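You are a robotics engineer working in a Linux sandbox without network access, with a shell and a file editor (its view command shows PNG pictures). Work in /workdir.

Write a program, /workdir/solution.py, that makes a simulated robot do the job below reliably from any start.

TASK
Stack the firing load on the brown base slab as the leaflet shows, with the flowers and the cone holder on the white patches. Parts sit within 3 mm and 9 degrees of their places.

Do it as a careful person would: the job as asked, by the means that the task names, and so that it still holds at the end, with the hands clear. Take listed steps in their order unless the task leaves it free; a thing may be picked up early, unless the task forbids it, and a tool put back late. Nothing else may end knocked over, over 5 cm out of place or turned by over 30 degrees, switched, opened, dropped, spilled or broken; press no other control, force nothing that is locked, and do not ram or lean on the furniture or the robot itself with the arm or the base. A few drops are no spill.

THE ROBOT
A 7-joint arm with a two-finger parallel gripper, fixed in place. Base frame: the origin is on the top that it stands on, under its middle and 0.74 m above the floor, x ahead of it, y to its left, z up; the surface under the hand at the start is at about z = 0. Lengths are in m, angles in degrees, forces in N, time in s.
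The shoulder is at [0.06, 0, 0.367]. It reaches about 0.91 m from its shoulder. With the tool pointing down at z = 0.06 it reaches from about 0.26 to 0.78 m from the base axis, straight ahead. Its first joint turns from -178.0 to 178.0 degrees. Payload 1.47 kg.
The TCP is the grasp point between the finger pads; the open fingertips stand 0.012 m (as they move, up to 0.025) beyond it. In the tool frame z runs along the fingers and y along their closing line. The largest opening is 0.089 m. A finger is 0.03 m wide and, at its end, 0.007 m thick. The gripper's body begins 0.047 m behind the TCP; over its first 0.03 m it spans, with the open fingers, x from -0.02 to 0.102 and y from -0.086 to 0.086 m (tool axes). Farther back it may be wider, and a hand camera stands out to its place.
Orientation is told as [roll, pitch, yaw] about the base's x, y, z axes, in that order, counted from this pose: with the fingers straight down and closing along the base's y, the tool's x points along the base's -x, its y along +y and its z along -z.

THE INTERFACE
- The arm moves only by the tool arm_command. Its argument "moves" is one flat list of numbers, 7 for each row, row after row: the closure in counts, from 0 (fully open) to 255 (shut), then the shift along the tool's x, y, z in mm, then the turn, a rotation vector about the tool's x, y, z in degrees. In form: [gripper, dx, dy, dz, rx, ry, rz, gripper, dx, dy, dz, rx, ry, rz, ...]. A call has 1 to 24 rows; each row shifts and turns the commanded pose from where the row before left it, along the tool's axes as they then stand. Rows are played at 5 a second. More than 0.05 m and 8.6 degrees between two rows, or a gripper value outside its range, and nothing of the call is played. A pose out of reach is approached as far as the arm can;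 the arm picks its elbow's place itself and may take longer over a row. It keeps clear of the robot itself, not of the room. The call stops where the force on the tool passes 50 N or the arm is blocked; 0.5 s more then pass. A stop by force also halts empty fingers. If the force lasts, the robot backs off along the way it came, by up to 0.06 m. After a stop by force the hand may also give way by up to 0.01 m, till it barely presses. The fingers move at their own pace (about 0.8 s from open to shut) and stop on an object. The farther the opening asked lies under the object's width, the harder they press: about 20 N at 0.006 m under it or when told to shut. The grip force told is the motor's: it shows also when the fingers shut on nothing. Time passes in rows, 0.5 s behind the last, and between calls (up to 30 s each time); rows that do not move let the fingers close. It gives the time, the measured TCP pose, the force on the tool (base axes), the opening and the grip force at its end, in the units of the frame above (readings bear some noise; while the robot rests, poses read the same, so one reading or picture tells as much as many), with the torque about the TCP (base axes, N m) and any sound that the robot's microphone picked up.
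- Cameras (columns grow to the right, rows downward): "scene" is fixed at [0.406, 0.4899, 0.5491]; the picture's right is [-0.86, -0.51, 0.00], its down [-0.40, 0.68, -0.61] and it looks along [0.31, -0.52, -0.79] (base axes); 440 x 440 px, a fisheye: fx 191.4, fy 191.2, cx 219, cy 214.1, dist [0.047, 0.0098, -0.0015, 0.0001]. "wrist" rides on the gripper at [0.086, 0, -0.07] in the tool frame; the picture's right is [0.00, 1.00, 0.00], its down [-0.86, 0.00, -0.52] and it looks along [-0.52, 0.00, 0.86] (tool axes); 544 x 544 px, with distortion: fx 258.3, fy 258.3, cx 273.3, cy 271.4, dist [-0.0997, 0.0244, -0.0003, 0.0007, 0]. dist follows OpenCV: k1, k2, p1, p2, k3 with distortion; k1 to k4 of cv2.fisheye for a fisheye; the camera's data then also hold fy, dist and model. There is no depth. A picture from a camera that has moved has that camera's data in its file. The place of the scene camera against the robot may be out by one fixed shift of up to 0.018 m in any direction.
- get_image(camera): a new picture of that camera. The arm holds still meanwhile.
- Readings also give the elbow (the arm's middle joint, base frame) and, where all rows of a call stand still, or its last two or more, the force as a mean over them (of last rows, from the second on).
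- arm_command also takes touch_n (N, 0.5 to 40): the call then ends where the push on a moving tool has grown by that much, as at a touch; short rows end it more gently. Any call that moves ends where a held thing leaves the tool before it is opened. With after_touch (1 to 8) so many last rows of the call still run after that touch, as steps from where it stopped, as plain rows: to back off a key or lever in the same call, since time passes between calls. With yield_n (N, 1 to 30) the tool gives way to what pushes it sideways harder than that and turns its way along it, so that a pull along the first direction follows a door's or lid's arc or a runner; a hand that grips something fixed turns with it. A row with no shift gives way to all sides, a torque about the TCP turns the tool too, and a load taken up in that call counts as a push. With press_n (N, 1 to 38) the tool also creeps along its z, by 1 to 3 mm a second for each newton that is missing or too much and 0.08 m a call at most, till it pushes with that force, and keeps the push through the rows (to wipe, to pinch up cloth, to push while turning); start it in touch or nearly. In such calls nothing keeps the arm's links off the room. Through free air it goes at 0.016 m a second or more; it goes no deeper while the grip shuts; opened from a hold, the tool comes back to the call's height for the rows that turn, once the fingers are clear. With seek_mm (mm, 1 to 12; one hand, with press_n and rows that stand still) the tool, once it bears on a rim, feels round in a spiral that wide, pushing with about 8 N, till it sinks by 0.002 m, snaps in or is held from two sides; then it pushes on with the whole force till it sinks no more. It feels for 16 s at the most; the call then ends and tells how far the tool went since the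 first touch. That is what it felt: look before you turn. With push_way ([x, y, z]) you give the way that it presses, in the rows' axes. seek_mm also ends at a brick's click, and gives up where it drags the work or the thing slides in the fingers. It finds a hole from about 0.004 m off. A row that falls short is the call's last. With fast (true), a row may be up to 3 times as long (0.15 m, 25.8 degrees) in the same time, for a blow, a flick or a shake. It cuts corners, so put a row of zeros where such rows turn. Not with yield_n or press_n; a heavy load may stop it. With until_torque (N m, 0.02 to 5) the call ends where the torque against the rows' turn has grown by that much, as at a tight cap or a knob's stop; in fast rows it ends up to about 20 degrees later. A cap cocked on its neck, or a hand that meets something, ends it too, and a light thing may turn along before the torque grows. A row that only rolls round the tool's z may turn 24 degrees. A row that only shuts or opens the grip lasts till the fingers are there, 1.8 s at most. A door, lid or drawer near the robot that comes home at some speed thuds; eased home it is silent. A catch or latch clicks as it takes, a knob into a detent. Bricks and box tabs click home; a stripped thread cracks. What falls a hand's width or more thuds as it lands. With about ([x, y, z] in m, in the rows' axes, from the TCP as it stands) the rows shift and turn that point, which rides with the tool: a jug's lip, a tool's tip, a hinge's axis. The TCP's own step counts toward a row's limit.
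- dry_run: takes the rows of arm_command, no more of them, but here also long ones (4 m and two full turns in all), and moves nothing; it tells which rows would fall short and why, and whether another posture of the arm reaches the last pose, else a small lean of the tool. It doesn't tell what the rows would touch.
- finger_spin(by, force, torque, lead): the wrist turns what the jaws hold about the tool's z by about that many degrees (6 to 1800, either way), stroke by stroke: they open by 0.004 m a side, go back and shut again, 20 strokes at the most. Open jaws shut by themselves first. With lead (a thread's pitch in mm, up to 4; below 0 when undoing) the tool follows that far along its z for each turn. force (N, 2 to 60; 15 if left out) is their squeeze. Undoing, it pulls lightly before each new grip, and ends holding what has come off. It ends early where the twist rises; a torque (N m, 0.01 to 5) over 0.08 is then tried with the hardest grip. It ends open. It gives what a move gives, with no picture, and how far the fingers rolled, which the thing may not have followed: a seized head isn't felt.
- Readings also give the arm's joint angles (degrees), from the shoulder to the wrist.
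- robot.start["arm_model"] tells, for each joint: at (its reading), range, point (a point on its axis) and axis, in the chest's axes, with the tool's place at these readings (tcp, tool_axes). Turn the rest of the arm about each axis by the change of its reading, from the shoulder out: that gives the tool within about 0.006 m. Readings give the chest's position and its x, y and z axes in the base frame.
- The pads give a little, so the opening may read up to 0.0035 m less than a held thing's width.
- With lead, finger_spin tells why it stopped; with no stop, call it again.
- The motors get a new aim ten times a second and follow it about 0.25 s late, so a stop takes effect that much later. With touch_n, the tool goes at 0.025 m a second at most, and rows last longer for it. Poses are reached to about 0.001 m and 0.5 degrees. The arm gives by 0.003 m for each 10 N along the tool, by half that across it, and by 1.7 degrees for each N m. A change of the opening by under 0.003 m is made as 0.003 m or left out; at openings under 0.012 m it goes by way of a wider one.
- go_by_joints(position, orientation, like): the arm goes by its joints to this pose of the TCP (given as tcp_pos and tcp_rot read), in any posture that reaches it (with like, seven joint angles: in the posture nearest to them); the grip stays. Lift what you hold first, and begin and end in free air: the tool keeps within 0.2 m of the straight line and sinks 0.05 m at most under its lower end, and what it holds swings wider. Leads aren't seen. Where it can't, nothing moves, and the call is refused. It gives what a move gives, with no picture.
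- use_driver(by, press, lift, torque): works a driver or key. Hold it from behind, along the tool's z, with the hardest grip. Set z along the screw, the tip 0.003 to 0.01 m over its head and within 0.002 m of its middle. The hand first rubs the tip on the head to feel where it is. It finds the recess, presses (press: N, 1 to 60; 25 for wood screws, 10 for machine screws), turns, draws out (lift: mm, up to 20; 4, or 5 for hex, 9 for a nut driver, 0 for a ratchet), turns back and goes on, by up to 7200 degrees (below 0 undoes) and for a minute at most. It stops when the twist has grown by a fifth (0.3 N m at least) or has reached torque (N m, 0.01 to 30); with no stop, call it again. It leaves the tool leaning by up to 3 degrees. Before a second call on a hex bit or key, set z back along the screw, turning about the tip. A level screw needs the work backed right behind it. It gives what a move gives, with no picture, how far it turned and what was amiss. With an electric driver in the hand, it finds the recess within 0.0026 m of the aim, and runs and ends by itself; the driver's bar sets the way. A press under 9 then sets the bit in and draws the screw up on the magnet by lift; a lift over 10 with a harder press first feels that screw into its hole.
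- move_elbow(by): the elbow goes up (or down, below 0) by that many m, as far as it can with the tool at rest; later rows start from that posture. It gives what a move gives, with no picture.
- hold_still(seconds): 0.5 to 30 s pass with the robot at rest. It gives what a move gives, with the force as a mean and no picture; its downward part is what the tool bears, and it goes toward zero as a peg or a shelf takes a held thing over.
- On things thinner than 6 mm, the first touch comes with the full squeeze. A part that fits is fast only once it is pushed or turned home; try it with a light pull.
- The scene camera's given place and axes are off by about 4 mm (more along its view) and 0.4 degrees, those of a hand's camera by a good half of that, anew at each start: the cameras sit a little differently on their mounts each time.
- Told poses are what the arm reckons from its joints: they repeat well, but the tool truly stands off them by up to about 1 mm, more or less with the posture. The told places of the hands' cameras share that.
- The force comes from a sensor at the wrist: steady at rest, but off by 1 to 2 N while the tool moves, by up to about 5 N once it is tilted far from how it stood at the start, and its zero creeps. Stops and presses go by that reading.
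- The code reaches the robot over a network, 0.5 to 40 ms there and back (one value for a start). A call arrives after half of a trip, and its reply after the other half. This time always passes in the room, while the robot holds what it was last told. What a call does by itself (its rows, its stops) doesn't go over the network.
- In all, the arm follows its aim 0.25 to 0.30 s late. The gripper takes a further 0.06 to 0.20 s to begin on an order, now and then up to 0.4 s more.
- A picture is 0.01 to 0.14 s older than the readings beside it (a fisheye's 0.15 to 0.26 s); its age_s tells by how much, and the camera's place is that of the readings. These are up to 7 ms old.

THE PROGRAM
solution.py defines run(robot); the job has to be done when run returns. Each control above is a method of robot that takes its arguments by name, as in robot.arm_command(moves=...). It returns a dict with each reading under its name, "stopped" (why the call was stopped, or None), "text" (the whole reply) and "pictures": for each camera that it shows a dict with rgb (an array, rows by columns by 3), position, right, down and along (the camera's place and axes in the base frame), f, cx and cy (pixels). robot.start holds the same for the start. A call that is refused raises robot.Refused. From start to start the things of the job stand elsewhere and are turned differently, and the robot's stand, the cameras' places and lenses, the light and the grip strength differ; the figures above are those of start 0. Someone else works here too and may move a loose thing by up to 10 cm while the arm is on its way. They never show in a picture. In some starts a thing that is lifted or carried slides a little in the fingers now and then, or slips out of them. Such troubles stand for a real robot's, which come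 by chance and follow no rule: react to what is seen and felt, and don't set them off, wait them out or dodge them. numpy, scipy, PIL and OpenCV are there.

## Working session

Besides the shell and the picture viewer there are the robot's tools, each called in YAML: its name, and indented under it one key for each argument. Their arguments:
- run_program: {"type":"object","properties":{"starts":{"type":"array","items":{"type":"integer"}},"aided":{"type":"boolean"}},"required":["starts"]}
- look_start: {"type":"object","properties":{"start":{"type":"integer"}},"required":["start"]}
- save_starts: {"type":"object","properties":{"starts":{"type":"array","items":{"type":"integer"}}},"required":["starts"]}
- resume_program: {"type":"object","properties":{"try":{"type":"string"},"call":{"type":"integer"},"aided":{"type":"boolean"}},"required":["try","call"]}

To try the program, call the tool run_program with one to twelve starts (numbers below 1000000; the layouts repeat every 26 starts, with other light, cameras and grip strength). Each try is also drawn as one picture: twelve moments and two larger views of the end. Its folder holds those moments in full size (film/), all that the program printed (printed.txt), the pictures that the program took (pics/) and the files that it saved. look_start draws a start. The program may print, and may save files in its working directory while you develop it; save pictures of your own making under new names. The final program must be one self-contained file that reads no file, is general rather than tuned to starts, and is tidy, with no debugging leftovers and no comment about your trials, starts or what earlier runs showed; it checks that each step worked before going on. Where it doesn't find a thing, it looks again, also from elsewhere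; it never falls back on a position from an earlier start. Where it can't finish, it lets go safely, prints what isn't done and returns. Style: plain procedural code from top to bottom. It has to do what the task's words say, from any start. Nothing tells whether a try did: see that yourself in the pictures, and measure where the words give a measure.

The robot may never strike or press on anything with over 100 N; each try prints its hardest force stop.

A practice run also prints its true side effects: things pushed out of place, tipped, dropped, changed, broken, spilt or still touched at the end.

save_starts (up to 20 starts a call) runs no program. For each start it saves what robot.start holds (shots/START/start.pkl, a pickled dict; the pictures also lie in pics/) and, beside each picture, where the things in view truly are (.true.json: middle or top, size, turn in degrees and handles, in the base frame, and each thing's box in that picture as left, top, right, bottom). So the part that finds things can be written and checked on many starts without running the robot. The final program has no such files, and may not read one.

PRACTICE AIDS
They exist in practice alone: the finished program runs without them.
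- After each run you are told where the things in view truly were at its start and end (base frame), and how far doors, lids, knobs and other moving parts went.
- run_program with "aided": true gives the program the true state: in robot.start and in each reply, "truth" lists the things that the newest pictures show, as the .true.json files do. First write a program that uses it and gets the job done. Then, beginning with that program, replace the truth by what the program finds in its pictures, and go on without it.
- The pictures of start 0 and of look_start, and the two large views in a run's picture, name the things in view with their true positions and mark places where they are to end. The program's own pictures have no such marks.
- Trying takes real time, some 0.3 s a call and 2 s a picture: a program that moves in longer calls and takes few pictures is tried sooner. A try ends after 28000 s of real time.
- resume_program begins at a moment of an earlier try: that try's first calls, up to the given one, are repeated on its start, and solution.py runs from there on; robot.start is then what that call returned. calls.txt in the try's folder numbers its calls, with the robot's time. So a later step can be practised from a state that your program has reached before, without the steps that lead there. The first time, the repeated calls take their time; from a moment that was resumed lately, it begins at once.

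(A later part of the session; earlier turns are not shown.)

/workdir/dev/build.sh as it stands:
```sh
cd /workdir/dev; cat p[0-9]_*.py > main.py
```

```bash
cd /workdir && sh dev/build.sh; wc -l dev/main.py && sed -n 1,420p dev/main.py
```

```text
1460 dev/main.py
"""Stack the kiln firing load on the base slab, as the leaflet shows.

Lengths are in mm and angles in degrees; poses are 4 x 4 matrices in the base frame.
Every thing is modelled as a few convex pieces, which serve to find it in the wrist
camera's pictures and to keep the hand clear of it.
"""
import cv2
import numpy as np
from scipy.ndimage import gaussian_filter1d
from scipy.spatial import ConvexHull
from scipy.spatial.transform import Rotation


# ------------------------------------------------------------------ poses

def turn(axis, degrees):
    """Rotation matrices about the x, y or z axis."""
    i, j = {'x': (1, 2), 'y': (2, 0), 'z': (0, 1)}[axis]
    angles = np.radians(degrees)
    rotation = np.zeros(angles.shape + (3, 3)) + np.eye(3)
    rotation[..., i, i] = rotation[..., j, j] = np.cos(angles)
    rotation[..., j, i], rotation[..., i, j] = np.sin(angles), -np.sin(angles)
    return rotation


def frame(place=(0, 0, 0), rotation=np.eye(3)):
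    pose = np.zeros(np.broadcast_shapes(np.shape(place)[:-1], rotation.shape[:-2]) + (4, 4))
    pose[..., :3, :3], pose[..., :3, 3], pose[..., 3, 3] = rotation, place, 1
    return pose


def nudge(change):
    """The pose made of a shift and a rotation vector."""
    return frame(change[:3], Rotation.from_rotvec(np.radians(change[3:6])).as_matrix())


def raised(pose, height):
    return frame((0, 0, height)) @ pose


def carry(pose, points):
    return np.asarray(points) @ pose[..., :3, :3].swapaxes(-1, -2) + pose[..., None, :3, 3]


def bearing(way):
    return np.degrees(np.arctan2(way[..., 1], way[..., 0]))


def heading(pose):
    return bearing(pose[..., :3, 1]) - 90


def tilt(pose):
    return np.degrees(np.arccos(np.clip(pose[..., 2, 2], -1, 1)))


def wrapped(degrees):
    return (degrees + 180) % 360 - 180


def grid(*axes):
    return np.stack(np.meshgrid(*axes, indexing='ij'), -1).reshape(-1, len(axes)).astype(float)


# ------------------------------------------------------------------ the things

def ring(radius, z, x=0, y=0, corners=20):
    angles = np.radians(90 + np.arange(corners) * 360 / corners)
    return np.c_[x + radius * np.cos(angles), y + radius * np.sin(angles), np.full(corners, z)]


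def rod(radius, low, high, x=0, y=0, taper=0):
    return np.r_[ring(radius, low, x, y), ring(radius - taper, high, x, y)]


def block(length, width, low, high, x=0, y=0):
    return grid([x - length / 2, x + length / 2], [y - width / 2, y + width / 2], [low, high])


def chamfered(length, width, low, high, chamfer):
    return np.r_[block(length - 2 * chamfer, width, low, high), block(length, width - 2 * chamfer, low, high)]


def piece(colour, corners, slack=0, faint=False):
    """A convex piece; slack is how far its true outline may stray from these corners."""
    flat = np.ptp(corners[:, 2]) == 0
    return dict(colour=colour, corners=corners, slack=slack, faint=faint, flat=flat,
                faces=None if flat else ConvexHull(corners).equations)


def prop_shape(height):
    body, pin = rod(12.5, 0, height - 0.5), rod(6.5, height - 1, height + 17.6, taper=1.6)
    return [piece('clay', body), piece('clay', pin)] + [piece('clay', part[20:], faint=True) for part in (body, pin)]


def flower_shape(colour, radius, height):
    head = np.r_[ring(8, 15), ring(radius, 23), ring(0.7 * radius, height - 3), ring(5, height)]
    return [piece(colour, rod(16, 0, 13.3)), piece(colour, head, slack=3), piece(colour, ring(15.5, 0))]


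def cone_shape(colour):
    levels = [ring(radius, z, corners=3) for radius, z in ((7.3, 0), (9.3, 1), (9.3, 26), (2.1, 58.2))]
    return [piece(colour, np.vstack(levels))]


def bulk(*solids):
    """Pieces that the hand must keep clear of, but that are not looked for in pictures."""
    return [piece(None, corners) for corners in solids]


PINS = [(0, 50), (-72, -47), (72, -47)]
SOCKETS = [(-29, -2.1), (0, -2.1), (29, -2.1)]
RACK = [(180, -114.5, 12), (250, -114.5, 12), (320, -114.5, 12)]
RAILS = [(-250, -83, 24), (-250, 83, 24)]
LEAFLET_LEAN = turn('x', -27)
SHAPES = {
    'robot': bulk(block(274, 350, 0, 100, y=41), rod(65, 0, 420, x=60)),
    'mat': [piece('grey', block(840, 330, 0, 12))] + bulk(
        block(182, 40, 0, 20, 250, -113),
        *[block(12, 112, 0, 24, x, y) for x in (-294, -206) for y in (-83, 83)],
        *[rod(6, 0, 22, x, y) for x in (180, 265, 350) for y in (49, 123)]),
    'leaflet': [piece('white', block(420, 2, 0, 297) @ LEAFLET_LEAN.T)] + bulk(
        *[block(426, 195 - y, 0, 2 * y + 15, y=(195 + y) / 2 - 2) for y in range(0, 130, 5)]),
    'slab': [piece('brown', block(188.4, 138.6, 0, 18)),
             piece('white', block(92.2, 32.2, 18, 18, y=-42)), piece('white', ring(21.2, 18, 55, 28))]
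            + [piece('clay', rod(5.25, 18, 26, *pin, taper=0.6)) for pin in PINS],
    'board': [piece('clay', chamfered(179.8, 133.6, 0, 9, 8))]
             + [piece('white', ring(21.2, 9, x, 18)) for x in (-54, 54)],
    'holder': [piece('red', chamfered(86, 26, 0.7, 14.5, 3))]
              + [piece('red', ring(10.3, 14.5, *at, 3)) for at in SOCKETS],
    'tall prop': prop_shape(70),
    'short prop': prop_shape(52),
    'rose': flower_shape('pink', 20, 36),
    'dahlia': flower_shape('olive', 22, 31),
    'peony': flower_shape('purple', 20.5, 36),
    'green cone': cone_shape('green'),
    'white cone': cone_shape('white'),
    'blue cone': cone_shape('blue'),
}
FLOWERS = ('rose', 'dahlia', 'peony')
FLAT = ('mat', 'slab', 'board')
ROUND = ('prop', 'flower')
LOAD = ['board'] * 2 + ['tall prop', 'short prop'] * 3 + ['holder', 'green cone', 'white cone', 'blue cone', *FLOWERS]
RACK_DEPTH, SOCKET_DEPTH = 8, 11


def family(kind):
    return 'flower' if kind in FLOWERS else kind.split()[-1]


def corners_of(kind):
    return np.vstack([part['corners'] for part in SHAPES[kind]])


def showing(thing):
    """The pieces of a thing that are not sunk in a socket."""
    if not thing.get('sunk'):
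        return SHAPES[thing['kind']]
    return [dict(part, corners=np.maximum(part['corners'], (-np.inf, -np.inf, thing['sunk'])))
            for part in SHAPES[thing['kind']]]


def middle(thing):
    return carry(thing['pose'], [[0, 0, corners_of(thing['kind'])[:, 2].max() / 2]])[0]


def lowest(thing):
    return carry(thing['pose'], corners_of(thing['kind']))[:, 2].min()


# ------------------------------------------------------------------ the map of heights

CELL, MAP_CORNER, MAP_SIZE = 2, np.array([-300, -1000]), (1000, 700)


def paint(image, cells, value):
    cv2.fillConvexPoly(image, cv2.convexHull(np.round(16 * cells).astype(np.int32)), value, shift=4)


def lookup(image, pixels):
    columns = np.clip(pixels[..., 0] + 0.5, 0, image.shape[1] - 1).astype(int)
    rows = np.clip(pixels[..., 1] + 0.5, 0, image.shape[0] - 1).astype(int)
    return image[rows, columns]


def painted_heights(solids):
    heights = np.zeros(MAP_SIZE, np.int16)
    for corners in sorted(solids, key=lambda corners: corners[:, 2].max()):
        paint(heights, (corners[:, :2] - MAP_CORNER) / CELL, round(corners[:, 2].max()))
    return heights


def height_map(things):
    """How high these things reach; the leaning leaflet counts by the steps behind its face."""
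    return painted_heights([carry(thing['pose'], part['corners']) for thing in things
                            for part in SHAPES[thing['kind']][thing['kind'] == 'leaflet':]])


def ground_map(things):
    """The heights of the tops that something can stand on."""
    return painted_heights([carry(thing['pose'], SHAPES[thing['kind']][0]['corners'])
                            for thing in things if thing['kind'] in FLAT])


def height_at(heights, points):
    return lookup(heights, (points[..., :2] - MAP_CORNER) / CELL)


# ------------------------------------------------------------------ pictures

# Each colour runs from its shaded to its lit tone, on a scale where the mat is (100, 100, 100).
PALETTE = {
    'unseen': ((12, 12, 12), (38, 37, 37)),
    'grey': ((56, 54, 52), (122, 122, 122)),
    'white': ((142, 135, 128), (255, 258, 260)),
    'clay': ((76, 63, 43), (220, 200, 163)),
    'table': ((92, 74, 55), (190, 169, 146)),
    'wood': ((75, 55, 35), (160, 125, 92)),
    'brown': ((85, 57, 38), (160, 117, 85)),
    'red': ((55, 24, 17), (160, 90, 71)),
    'pink': ((30, 17, 16), (150, 117, 118)),
    'olive': ((40, 32, 12), (165, 145, 90)),
    'purple': ((14, 10, 18), (120, 105, 146)),
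    'green': ((47, 57, 39), (161, 211, 178)),
    'blue': ((46, 52, 60), (151, 189, 243)),
}
LABEL = {name: index for index, name in enumerate(PALETTE)}
IN_SHADE = np.array([[seen in {'white': ('grey', 'table'), 'clay': ('table', 'wood'), 'brown': ('wood',)}.get(name, ())
                      for seen in PALETTE] for name in PALETTE])
HAND_ROW = 450


def tones(rgb):
    """Two hues and the lightness, each scaled by its usual scatter."""
    mix = np.array([[50, 0, 2], [-50, 40, 2], [0, -40, 2]], np.float32)
    return np.log(np.asarray(rgb, np.float32) + 6) @ mix


def label_colours(rgb):
    seen = tones(cv2.GaussianBlur(rgb, (0, 0), 0.8))
    distances = []
    for shaded, lit in tones(list(PALETTE.values())):
        span, offset = lit - shaded, seen - shaded
        offset -= np.clip(offset @ (span / (span @ span)), 0, 1)[..., None] * span
        distances.append(np.einsum('ijk,ijk->ij', offset, offset))
    labels = np.argmin(distances, 0).astype(np.uint8)
    labels[HAND_ROW:] = labels[[0, -1]] = labels[:, [0, -1]] = LABEL['unseen']
    return labels


def project(view, points):
    local = (points - view['pose'][:3, 3]) @ view['pose'][:3, :3]
    depth = np.maximum(local[..., 2], 1)
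    x, y = local[..., 0] / depth, local[..., 1] / depth
    k1, k2, p1, p2, k3 = view['dist']
    r2 = np.minimum(x * x + y * y, 4)
    radial = 1 + r2 * (k1 + r2 * (k2 + r2 * k3))
    return np.stack([x * radial + 2 * p1 * x * y + p2 * (r2 + 2 * x * x),
                     y * radial + 2 * p2 * x * y + p1 * (r2 + 2 * y * y)], -1) * view['focal'] + view['centre']


def corrected(view, mount):
    """The view with the camera's measured mounting error taken out."""
    return dict(view, pose=view['told'] @ nudge(mount))


def make_view(picture, mount, fingers):
    axes = np.array([picture['right'], picture['down'], picture['along']], float).T
    told = frame(1000 * np.array(picture['position']), Rotation.from_matrix(axes).as_matrix())
    view = dict(rgb=np.asarray(picture['rgb'], np.float32), told=told, fingers=fingers, expectant=False, screens=[],
                focal=np.array([picture['f'], picture['fy']]), centre=np.array([picture['cx'], picture['cy']]),
                dist=picture['dist'])
    return corrected(view, mount)


def mat_colours(view, mat):
    """The colours in which a view shows spots all over the mat, above the fingers."""
    pixels = project(view, carry(mat, grid(np.arange(-410, 411, 10), np.arange(-155, 156, 10), [12])))
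    return lookup(view['rgb'], pixels[((pixels > 0) & (pixels < (540, 310))).all(1)])


def develop(view, mat, grey):
    """Balance a view's colours on the mat's grey and label its pixels."""
    spots = mat_colours(view, mat) / grey
    spots = spots[np.ptp(np.log(spots + 0.05), axis=1) < 0.08]
    exposure = np.clip(np.median(spots), 0.75, 1.3) if len(spots) > 40 else 1
    balanced = (view['rgb'] * (100 / exposure / grey)).astype(np.float32)
    view['labels'] = label_colours(balanced)
    for finger in view['fingers']:
        paint(view['labels'], project(view, finger), LABEL['unseen'])
    view['contrast'] = balanced @ np.array([[2, 0, 0.33], [-2, 2, 0.33], [0, -2, 0.33]], np.float32)
    return view


def screened(view, things):
    """The view in which these things may hide others."""
    solids = [(part['faces'], thing['pose']) for thing in things for part in SHAPES[thing['kind']]
              if thing['kind'] in LOAD and not part['flat']]
    return dict(view, screens=[(faces - np.outer(np.hypot(*faces.T[:2]), (0, 0, 0, 2))) @ np.linalg.inv(pose)
                               for faces, pose in solids])


def expectant(view, things):
    """The view for checking on what is expected in it past these things: faint edges count."""
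    return dict(screened(view, things), expectant=True)


def pierces(faces, eye, points, within=np.inf):
    """Whether the lines of sight meet a convex piece, within a share of their way to these points."""
    slope = (points - eye) @ faces[:, :3].T + 1e-9
    reach = -(faces[:, :3] @ eye + faces[:, 3]) / slope
    return np.where(slope < 0, reach, 0).max(-1) < np.where(slope > 0, reach, within).min(-1)


def labels_at(view, points):
    labels = lookup(view['labels'], project(view, points))
    for faces in view['screens']:
        labels[pierces(faces, view['pose'][:3, 3], points, 0.997)] = LABEL['unseen']
    return labels


def votes(views, points, *colours):
    """The share of the views that show these points in one of the colours."""
    labels = np.array([labels_at(view, points) for view in views])
    ayes = sum((labels == LABEL[colour]).sum(0) for colour in colours)
    return ayes / np.maximum((labels != LABEL['unseen']).sum(0), min(2, len(views)))


# ------------------------------------------------------------------ fitting outlines

def outline(shape, pose, view):
    """Points on a thing's outline in a view, each with its direction, colour label, slack and flatness."""
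    camera = np.linalg.inv(pose) @ view['pose']
    found = [np.zeros((0, 9))]
    for part in shape:
        local = (part['corners'] - camera[:3, 3]) @ camera[:3, :3]
        sight = local.mean(0) / np.linalg.norm(local.mean(0))
        if not part['colour'] or sight[2] < 0.2 or (local @ sight).min() < 5:
            continue
        before_face = camera[2, 3] - part['corners'][0, 2] if part['corners'][0, 2] else -camera[2, 3]
        if part['faint'] and not view['expectant'] or part['flat'] and before_face < 10:
            continue
        local = local @ Rotation.align_vectors([[0, 0, 1]], [sight])[0].as_matrix().T
        order = cv2.convexHull((1000 * local[:, :2] / local[:, 2:]).astype(np.float32), returnPoints=False)[:, 0]
        starts = part['corners'][order]
        sides = np.roll(starts, -1, 0) - starts
        lengths = np.linalg.norm(sides, axis=1)
        ends = np.cumsum(lengths)
        count = 24 if part['faint'] else 48
        along = (np.arange(count) + 0.5) * ends[-1] / count
        side = np.searchsorted(ends, along)
        ways = sides[side] / lengths[side, None]
        points = starts[side] + ways * (along - ends[side] + lengths[side])[:, None]
        clear = np.ones(len(points), bool)
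        for other in shape:
            if other is not part and other['colour'] == part['colour'] and not other['flat']:
                clear &= ~pierces(other['faces'], camera[:3, 3], points, 0.99 if part['flat'] else np.inf)
        traits = [LABEL[part['colour']], part['slack'], part['flat']]
        found.append(np.c_[points, ways, np.tile(traits, (count, 1))][clear])
    return np.vstack(found)


def match_outline(shape, pose, view, reach):
    """Seek the picture's edges within reach (mm) of the outline; also count the points in sight."""
    samples = outline(shape, pose, view)
    points = carry(pose, samples[:, :3])
    pixels = project(view, points)
    ways = project(view, points + 0.1 * samples[:, 3:6] @ pose[:3, :3].T) - pixels
    ways /= np.linalg.norm(ways, axis=1, keepdims=True) + 1e-9
    outward = ways[:, ::-1] * (1, -1)
    beyond = lookup(view['labels'], pixels + 3 * outward)
    in_sight = (labels_at(view, points) != LABEL['unseen']) & (beyond != LABEL['unseen'])
    if not in_sight.any():
        return None
    samples, points, pixels, ways, outward = (rows[in_sight] for rows in (samples, points, pixels, ways, outward))
    scale = view['focal'][0] / np.linalg.norm(points - view['pose'][:3, 3], axis=1)
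    window = np.clip((reach + 2 * samples[:, 7]) * scale, 1.5, 25)
    steps = np.arange(-np.ceil(window.max()) - 3, np.ceil(window.max()) + 3.1, 0.5)
    lines = pixels[:, None] + steps[:, None] * outward[:, None]
    profile = sum(cv2.remap(view['contrast'], (lines + shift * ways[:, None]).astype(np.float32), None,
                            cv2.INTER_LINEAR, borderMode=cv2.BORDER_REPLICATE) for shift in (-1, 0, 1)) / 3
    slope = np.linalg.norm(gaussian_filter1d(profile, 1.6, axis=1, order=1), axis=2)
    labels = lookup(view['labels'], lines)
    own = np.maximum(labels == samples[:, 6:7], 0.5 * IN_SHADE[samples[:, 6:7].astype(int), labels])
    inner, outer = np.maximum(own[:, :-12], own[:, 2:-10]), own[:, 12:]
    distinct = np.where(outer < inner, 1, 0.3)
    before, peak, after = slope[:, 5:-7], slope[:, 6:-6], slope[:, 7:-5]
    steps = steps[6:-6]
    merit = (peak * (peak >= before) * (peak > after) * inner * distinct
             * (labels[:, 12:] != LABEL['unseen']) * np.maximum(1 - (steps / window[:, None]) ** 4, 0))
    best = (np.arange(len(samples)), merit.argmax(1))
    offset = steps[best[1]] + 0.25 * (before - after)[best] / np.minimum((before - 2 * peak + after)[best], -1e-6)
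    firm = samples[:, 7] == 0
    if view['expectant']:
        hit = merit[best] > 0.8 * inner[best] * distinct[best]
        weight = np.where(firm, 1, 0.25)
        worth = weight * np.maximum(distinct[best], firm)
    else:
        hit = merit[best] > 0.8
        weight = 1 * firm
        worth = weight * inner[best] * np.maximum(distinct[best], samples[:, 8])
    return dict(points=samples[hit, :3], edges=(pixels + offset[:, None] * outward)[hit], outward=outward[hit],
                spread=(0.35 + (reach / 6 + samples[:, 7]) * scale)[hit], worth=worth[hit],
                weight=weight.sum(), firm=firm.sum())


def misses(match, pose, view):
    offsets = project(view, carry(pose, match['points'])) - match['edges']
    return (offsets * match['outward']).sum(1) / match['spread']


def solve(errors, values, play):
    """Robust Gauss-Newton steps; play is how far each value is expected to lie from zero."""
    free = np.flatnonzero(play)
    for _ in range(3):
        now = errors(values)
        slopes = np.array([errors(values + 0.01 * np.eye(len(values))[i]) - now for i in free]).T / 0.01
        weighted = slopes.T / (1 + now ** 2)
        values[free] -= np.linalg.solve(weighted @ slopes + np.diag(play[free] ** -2.0),
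                                        weighted @ now + values[free] / play[free] ** 2)
```

```bash
cd /workdir && sed -n 420,800p dev/main.py
```

```text
                                        weighted @ now + values[free] / play[free] ** 2)
    return values


def fit(thing, views, play=(20, 20, 0, 0, 0, 20), pivot=None, reaches=(8, 4, 1.5, 1)):
    """The thing moved onto its outline in the views, within play about a pivot.

    Its support is the share of the outline that the pictures bear out.
    """
    pivot = frame(middle(thing)) if pivot is None else pivot
    shape, held = showing(thing), np.linalg.inv(pivot) @ thing['pose']
    change = np.zeros(6)
    for reach in reaches:
        pairs = [(match_outline(shape, pivot @ nudge(change) @ held, view, reach), view) for view in views]
        pairs = [(match, view) for match, view in pairs if match]
        if not pairs:
            return dict(thing, support=0, in_sight=0, firm=0)

        def errors(values):
            moved = pivot @ nudge(values) @ held
            return np.concatenate([misses(match, moved, view) for match, view in pairs])
        change = solve(errors, change, np.array(play, float))
    borne_out = (abs(errors(change)) < 1.5) * np.concatenate([match['worth'] for match, _ in pairs])
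    in_sight, firm = np.sum([(match['weight'], match['firm']) for match, _ in pairs], 0)
    return dict(thing, pose=pivot @ nudge(change) @ held, support=borne_out.sum() / max(in_sight, 12),
                in_sight=in_sight, firm=firm)


def calibrate(slab, views):
    """The camera's mounting error that makes all views agree on the slab."""
    def sights(values):
        return [(slab['pose'] @ nudge(values[6:]), corrected(view, values[:6])) for view in views]

    def errors(values):
        return np.concatenate([misses(match, *sight) for match, sight in zip(matches, sights(values)) if match])

    values = np.zeros(12)
    for reach in (10, 5, 2, 1):
        matches = [match_outline(SHAPES['slab'], *sight, reach) for sight in sights(values)]
        values = solve(errors, values, np.array([4, 4, 4, 0.5, 0.5, 0.5, 20, 20, 0.3, 0.2, 0.2, 10]))
    return values[:6]


# ------------------------------------------------------------------ finding things

def find_mat(views):
    """The grey mat's pose, or None; which of its long sides faces the leaflet stays open."""
    plane = grid(np.arange(-400, 1200, 10), np.arange(-1100, 1100, 10), [12]).reshape(160, 220, 3)
    casts = np.arange(-0.21, 0.3, 0.07)
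    grey, seen = np.zeros((2, 160, 220, len(casts)), np.float32)
    for view in views:
        pixels = project(view, plane)
        colours = lookup(view['rgb'], pixels) + 6
        lightness = colours.mean(-1, keepdims=True) / (view['rgb'][:HAND_ROW].mean() + 6)
        visible = ((pixels > 0) & (pixels < (543, HAND_ROW))).all(-1, keepdims=True) & (lightness > 0.6)
        grey += visible * (abs(np.log(colours[..., :1] / colours[..., 2:]) - casts) < 0.07) * (lightness < 1.6)
        seen += visible
    greyness = (2 * grey - seen) / np.maximum(seen, 1)
    in_reach = np.linalg.norm(plane, axis=-1) < 750
    best, pose = 0.5, None
    for angle in range(0, 180, 2):
        u, v, _ = abs(grid(np.arange(-500, 501, 10), np.arange(-500, 501, 10), [0]) @ turn('z', angle)).T
        inside, rim = (u < 420) & (v < 165), (u < 445) & (v < 190)
        pattern = (inside / inside.sum() - (rim & ~inside) / (rim & ~inside).sum()).reshape(101, 101)
        score = cv2.filter2D(greyness, -1, pattern, borderType=cv2.BORDER_CONSTANT).max(-1) * in_reach
        if score.max() > best:
            best, pose = score.max(), frame(plane.reshape(-1, 3)[score.argmax()] * (1, 1, 0), turn('z', angle))
    return pose


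def mat_grey(views, mat):
    spots = np.vstack([mat_colours(view, mat) for view in views])
    warmth = (spots[:, 0] + 6) / (spots[:, 2] + 6)
    return np.median(spots[warmth < np.median(warmth)], 0)


def find_leaflet(views, mat):
    """The mat with its y toward the leaflet behind one of its long sides, and that leaflet; or None."""
    across, up = np.linspace(-200, 200, 20), np.linspace(10, 287, 15)
    inside, beside = (np.r_[grid([-210 - gap, 210 + gap], [0], up), grid(across, [0], [-gap])] @ LEAFLET_LEAN.T
                      for gap in (-12, 12))
    places = grid(np.arange(-200, 201, 5), np.arange(180, 211, 10), np.arange(-9, 10, 3))
    mats = mat @ frame(rotation=turn('z', [0, 180]))
    poses = mats[:, None] @ frame(places * (1, 1, 0), turn('z', places[:, 2]))
    score = (votes(views, carry(poses, inside), 'white', 'grey')
             - votes(views, carry(poses, beside), 'white', 'grey')).mean(-1)
    side, place = np.unravel_index(score.argmax(), score.shape)
    if score.max() < 0.2:
        return None
    leaflet = dict(kind='leaflet', pose=poses[side, place])
    return [dict(kind='mat', pose=mats[side]), fit(leaflet, [expectant(view, []) for view in views], reaches=(8, 4))]


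# Per family: the turns about the upright that look different, the heights at which its
# colour is sought, and the tilts at which it rests when it has fallen.
LOOKS = {
    'slab': (range(0, 360, 8), [18], []),
    'board': (range(0, 360, 8), [9], []),
    'holder': (range(0, 360, 10), [12], []),
    'prop': ([0], [24, 36, 48], [90]),
    'flower': ([0], [20], [75, 130, 170]),
    'cone': (range(-60, 60, 20), [15, 28], [90]),
}


def footprint_pattern(kind, attitude, cell):
    """A filter that answers to a thing's colour where it covers the ground, and to none around it."""
    reach = int(np.abs(carry(attitude, corners_of(kind))[:, :2]).max() / cell) + 4
    own, covered = np.zeros((2, 2 * reach + 1, 2 * reach + 1), np.uint8)
    for part in SHAPES[kind]:
        if part['colour']:
            cells = carry(attitude, part['corners'] * (0.9, 0.9, 1))[:, :2] / cell + reach
            paint(own, cells, int(part['colour'] == SHAPES[kind][0]['colour']))
            paint(covered, cells, 1)
    other = cv2.dilate(covered, np.ones((7, 7))) - own
    return own / own.sum() - 0.8 * other / other.sum()


def resting(kind, rotation):
    """The pose with this rotation in which a thing rests on z = 0, its middle over the origin."""
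    corners = corners_of(kind)
    shift = -rotation @ (0, 0, corners[:, 2].max() / 2)
    shift[2] = -(corners @ rotation.T)[:, 2].min()
    return frame(shift, rotation)


def guesses(kind, views, mat, known):
    """The poses on or beside the mat in which the views' colours suggest a thing of this kind."""
    cell = 3
    on_mat = grid(np.arange(-300, 331, cell), np.arange(-600, 661, cell), [0])[:, [1, 0, 2]].reshape(211, 421, 3)
    spots = carry(mat, on_mat)
    spots[..., 2] += height_at(ground_map(known), spots)
    if kind == 'board' and known:
        spots[abs(on_mat[..., 0] - RAILS[0][0]) < 110, 2] = RAILS[0][2]
    colour = SHAPES[kind][0]['colour']
    taken = painted_heights([carry(thing['pose'], part['corners']) for thing in known for part in SHAPES[thing['kind']]
                             if part['colour'] == colour or thing['kind'] == 'robot'])
    vacant = height_at(cv2.dilate(taken, np.ones((3, 3))), spots) == 0
    yaws, levels, tilts = LOOKS[family(kind)]
    ways = [(turn('z', yaws), levels)] + [(turn('z', range(0, 360, 20)) @ turn('x', lean), [14]) for lean in tilts]
    for rotations, levels in ways:
        shares = np.min([votes(views, spots + (0, 0, level), colour) for level in levels], 0) ** 2 * vacant
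        attitudes = [resting(kind, rotation) for rotation in rotations]
        scores = np.array([cv2.filter2D(shares, -1, footprint_pattern(kind, attitude, cell)) for attitude in attitudes])
        peaks = scores.max(0)
        for _ in range(14 if family(kind) == 'prop' else 3):
            row, column = np.unravel_index(peaks.argmax(), peaks.shape)
            if peaks[row, column] < 0.12:
                break
            cv2.circle(peaks, (int(column), int(row)), 25 if kind in FLAT else 6, 0, -1)
            grounds = np.unique(spots[max(row - 4, 0):row + 5, max(column - 4, 0):column + 5, 2])
            for index in np.flatnonzero(scores[:, row, column] >= 0.85 * scores[:, row, column].max()):
                for ground in grounds:
                    yield dict(kind=kind, pose=frame((*spots[row, column, :2], ground), mat[:3, :3]) @ attitudes[index])
    if family(kind) == 'cone':
        yield from (dict(kind=kind, pose=mat @ frame(socket), sunk=RACK_DEPTH) for socket in RACK)


def upright(thing):
    return tilt(thing['pose']) < (60 if thing['kind'] == 'board' else 20)


def is_round(thing):
    """Whether a thing is the same from all sides, as it stands."""
    return family(thing['kind']) in ROUND and upright(thing)


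def likelihood(thing):
    """How well a fitted thing is borne out, counting that most things stand level and upright."""
    return thing['support'] + (0.1 if tilt(thing['pose']) < 0.01 else 0)


def overlap(thing, other):
    gap = middle(thing) - middle(other)
    if thing['kind'] == other['kind'] == 'board':
        return np.hypot(*gap[:2]) < 100 and abs(gap[2]) < 20
    return not {thing['kind'], other['kind']} & set(FLAT) and np.hypot(*gap[:2]) < 21 and abs(gap[2]) < 40


def could_be_there(prop, views, length=32):
    """Whether every view shows clay, or nothing, along this much of a prop's axis from its tip."""
    points = carry(prop['pose'], grid([0], [0], corners_of(prop['kind'])[:, 2].max() - np.arange(6, length, 4)))
    labels = np.array([lookup(view['labels'], project(view, points)) for view in views])
    return np.isin(labels, [LABEL[name] for name in ('clay', 'table', 'wood', 'unseen')]).mean(1).min() > 0.5


def find_on_board(kind, board, views, known):
    """A list of the likeliest prop astray on a board, from which only faint edges set it off."""
    def merit(prop):
        return prop['support'] * min(prop['in_sight'] / 100, 1)

    views = [expectant(view, known) for view in views]
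    attitudes = [np.eye(4)] + [resting(kind, rotation) for rotation in turn('z', range(0, 360, 20)) @ turn('x', 90)]
    spots = board['pose'] @ frame(grid(np.arange(-70, 71, 10), np.arange(-55, 56, 10), [9]))
    props = [dict(kind=kind, pose=spot @ attitude) for spot in spots for attitude in attitudes]
    for _ in range(2):
        props = [prop for prop in props
                 if could_be_there(prop, views, 68) and not any(overlap(prop, other) for other in known)]
        best = sorted((fit(prop, views, play=(10, 10, 0, 0, 0, 20), reaches=(6, 3, 1.5, 1)) for prop in props),
                      key=merit, reverse=True)[:30]
        props = [dict(prop, pose=prop['pose'] @ frame((0, 0, shift)))
                 for prop in best for shift in ([0] if upright(prop) else range(-8, 9, 2))]
    return [prop for prop in best[:1] if merit(prop) > 0.58]


def grounded(thing, ground):
    """The thing on the ground under its middle, if it is a small one that stands."""
    if thing['kind'] in FLAT or not upright(thing):
        return thing
    level = height_at(ground, middle(thing) + ring(6, 0)).max()
    return dict(thing, pose=raised(thing['pose'], level - thing['pose'][2, 3]))


def sightings_of(kind, views, mat, known):
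    """Fitted guesses at things of a kind; what has fallen may slope, and a board may rest at any height."""
    level, ground = list(guesses(kind, views, mat, known)), ground_map(known)
    fallen = [guess for guess in level if not upright(guess)]
    if kind == 'board':
        fallen = [guess for height in range(20, 190, 20) for guess in guesses(kind, views, raised(mat, height), [])]
    fallen = [fit(guess, views, play=(20, 20, 20, 15, 15, 20), reaches=(20, 20, 15, 10, 5, 2.5)) for guess in fallen]
    for reaches in ((10, 5), (5, 2.5)):
        level = [grounded(fit(guess, views, play=(10, 10, 0, 0, 0, 20), reaches=reaches), ground) for guess in level]
    return level + [thing for thing in fallen if thing['support'] > (0.7 if kind in FLOWERS else 0.6)]


def find_things(kinds, views, mat, known):
    """The likeliest things of these kinds, one for each entry, that stand apart from the known ones."""
    kinds, found = list(kinds), []
    boards = [thing for thing in known if thing['kind'] == 'board' and 'base' in thing]
    views = [screened(view, boards) for view in views]
    for group in (['slab'], ['board'], sorted(set(LOAD) - {'board'})):
        sightings = [thing for kind in group if kind in kinds
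                     for thing in sightings_of(kind, views, mat, known + found)]
        for thing in sorted(sightings, key=likelihood, reverse=True):
            if (thing['kind'] in kinds and likelihood(thing) > (0.5 if family(thing['kind']) == 'prop' else 0.4)
                    and not any(overlap(thing, other) for other in known + found)):
                kinds.remove(thing['kind'])
                found.append(thing)
    for kind in kinds:
        if boards and family(kind) == 'prop':
            found += find_on_board(kind, boards[0], views, known + found)
    return found


# ------------------------------------------------------------------ the arm and the hand

DOWN = np.diag([-1.0, 1, -1])
LINKS = np.array([(60, 0, 367), (0, 0, 0), (0, 0, 293), (52.5, 0, 0), (-77.5, 0, 342.5), (0, 0, 0), (-76, 0, 97)])
JOINT_LOW, JOINT_HIGH = np.array([(-170, -110, -170, 25, -170, -90, -360), (170, 112, 170, 175, 170, 172, 360)])
CAMERA = np.array([86, 0, -70])
OPEN = 89
OUTWARD_GIVE = 0.09  # how far the arm stretches for each newton that it presses down with


def attitude(yaw, pitch):
    """The tool's rotation; a pitch above 0 lowers the camera's side of the hand."""
    return turn('z', yaw) @ turn('y', -np.asarray(pitch)) @ DOWN


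def chain(joints):
    """The tool's poses for rows of joint angles, and each joint's place and axis."""
    place, rotation, places, axes = np.zeros((len(joints), 3)), np.eye(3)[None], [], []
    for link, axis, angles in zip(LINKS, 'zyzyzyz', joints.T):
        place = place + rotation @ link
        rotation = rotation @ turn(axis, angles)
        places.append(place)
        axes.append(rotation[..., 'xyz'.index(axis)])
    return frame(place + 150 * rotation[..., 2], rotation * (-1, -1, 1)), np.stack(places, 1), np.stack(axes, 1)


def postures(poses, like=None):
    """Joint angles for tool poses, with the elbow up or like the given ones, and whether they reach them."""
    joints = np.tile([0.0, 35, 0, 80, 0, 63, 0] if like is None else like, (len(poses), 1))
    if like is None:
        joints[:, 0] = bearing(poses[:, :3, 3] - LINKS[0])
        joints[:, 6] = wrapped(joints[:, 0] - heading(poses) + 180)
    swivel = joints[:, 2].copy()
    for settling in np.arange(45) >= 33:
        tools, places, axes = chain(joints)
        twist = Rotation.from_matrix(poses[:, :3, :3] @ tools[:, :3, :3].swapaxes(1, 2)).as_rotvec()
        error = np.c_[poses[:, :3, 3] - tools[:, :3, 3], 300 * twist]
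        slopes = np.radians(np.concatenate([np.cross(axes, tools[:, None, :3, 3] - places), 300 * axes], 2))
        drift = np.outer(0 if settling else 0.3 * (swivel - joints[:, 2]), np.eye(7)[2])[..., None]
        damped = slopes.swapaxes(1, 2) @ slopes + (0.03 if settling else 0.3) * np.eye(6)
        step = drift + slopes @ np.linalg.solve(damped, error[..., None] - slopes.swapaxes(1, 2) @ drift)
        step = step[..., 0] / np.maximum(abs(step).max(1) / 17, 1)
        joints = np.clip(joints + step, JOINT_LOW, JOINT_HIGH)
    joints[:, 6] = wrapped(joints[:, 6])
    return joints, np.linalg.norm(error, axis=1) < 0.5


def fingertip(opening):
    """How far the fingers stand out beyond the TCP."""
    return np.sqrt(55 ** 2 - (opening / 2 - 9) ** 2) - 30


def shell(low, high, spacing=13):
    points = grid(*[np.linspace(a, b, int((b - a) / spacing) + 2) for a, b in zip(low, high)])
    return points[((points == low) | (points == high)).any(1)]


HAND_BODY = np.vstack([shell((-20, -40, -77), (20, 40, -47)), shell((-38, -52, -150), (38, 52, -77)),
                       shell((60, -24, -110), (118, 24, -57)), shell((20, -20, -130), (90, 20, -85)),
                       shell((-66, -22, -125), (-25, 22, -77))])
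ARM_GIRTH = np.r_[ring(48, -20, corners=10), ring(28, -56, corners=6), [(0, 0, -64)]]


def finger_points(opening, closed):
    """Points on the fingers, which sweep from an opening in to a closed width."""
    side, x, back, depth = grid([-1, 1], [-15, -5, 5, 15], [0, 8, 17, 29, 41, 50, 60, 70], [0, 0.5, 1]).T
    y = closed / 2 + depth * ((opening - closed) / 2 + np.interp(back, (16, 17, 41, 70), (7.5, 11.5, 12, 41)))
    return np.c_[x, side * y, fingertip(closed) - back]


def arm_points(joints):
    """Points under the forearm and the wrist; they need obstacles widened by 14 mm."""
    tools, places, _ = chain(joints)
    forearm = places[:, 3:4] + np.linspace(0.3, 1, 8)[:, None] * (places[:, 5:6] - places[:, 3:4])
    flange = carry(tools, [(0, 0, -180)])
    wrist = places[:, 5:6] + np.linspace(1 / 3, 1, 3)[:, None] * (flange - places[:, 5:6])
    return (np.concatenate([forearm, wrist], 1)[:, :, None] + ARM_GIRTH).reshape(len(joints), -1, 3)


def hand_points(tools, riding):
    """Points on the hand, lowered by a margin, and the points that ride with it."""
    return np.concatenate([carry(tools, HAND_BODY) - (0, 0, 6), carry(tools, riding)], 1)


def widened(heights, margin):
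    return cv2.dilate(heights, cv2.getStructuringElement(cv2.MORPH_ELLIPSE, (2 * margin // CELL + 1,) * 2))


def is_clear(heights, points):
    return (points[..., 2] > height_at(heights, points)).all(-1)


def awkwardness(poses, obstacles, fingers):
    """How near tool poses bring the arm to its limits and to obstacles; infinite where they won't do."""
    joints, reached = postures(poses.reshape(-1, 4, 4))
    cost = np.where(reached & (abs(joints[:, 6]) < 168), 0, np.inf)
    cost += np.maximum(abs(joints[:, [1, 3, 6]] - (50, 101, 0)) - (70, 56, 140), 0) @ (2, 2, 0.5)
    heights, arm, hand = height_map(obstacles), arm_points(joints), hand_points(poses.reshape(-1, 4, 4), fingers)
    for margin, price in ((0, np.inf), (2, 60), (4, 30), (6, 15), (10, 8), (14, 4), (20, 2)):
        cost[~is_clear(widened(heights, margin), hand)] += price
    for margin, price in ((0, np.inf), (6, 30), (14, 15)):
        cost[~is_clear(widened(heights, 14 + margin) + margin, arm)] += price
    return cost.reshape(poses.shape[:-2])


# ------------------------------------------------------------------ moving

def require(condition, trouble):
    if not condition:
        raise RuntimeError(trouble)


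def distance(pose, other):
    return np.linalg.norm(pose[:3, 3] - other[:3, 3])


def note(job, reading, goal):
    """Take in the robot's reply to a move toward a goal, and notice when the hand has lost what it held.

    The tool scatters a little about the pose that the next rows start from, which is kept as the aim.
    """
    rotation = Rotation.from_euler('xyz', reading['tcp_rot'], degrees=True).as_matrix() @ DOWN
    tool = frame(1000 * np.array(reading['tcp_pos']), rotation)
    arrived = not reading.get('stopped') and abs((tool - goal) * (100, 100, 100, 1)).max() < 2
    job.update(tool=tool, aim=frame(0.7 * goal[:3, 3] + 0.3 * tool[:3, 3], goal[:3, :3]) if arrived else tool,
               width=1000 * reading['width'], joints=np.array(reading['joint angles'], float),
               stopped=reading.get('stopped'))
    held = job['held']
    if held and (job['width'] < held['width'] / 3 or 'left' in (job['stopped'] or '')):
        job['held'] = None
        raise RuntimeError(f"the {held['kind']} slipped out of the fingers")


def set_opening(job, opening):
    job['grip'] = round(255 * (1 - min(opening / OPEN, 1)))
    note(job, job['robot'].arm_command(moves=[job['grip'], 0, 0, 0, 0, 0, 0]), job['aim'])
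```

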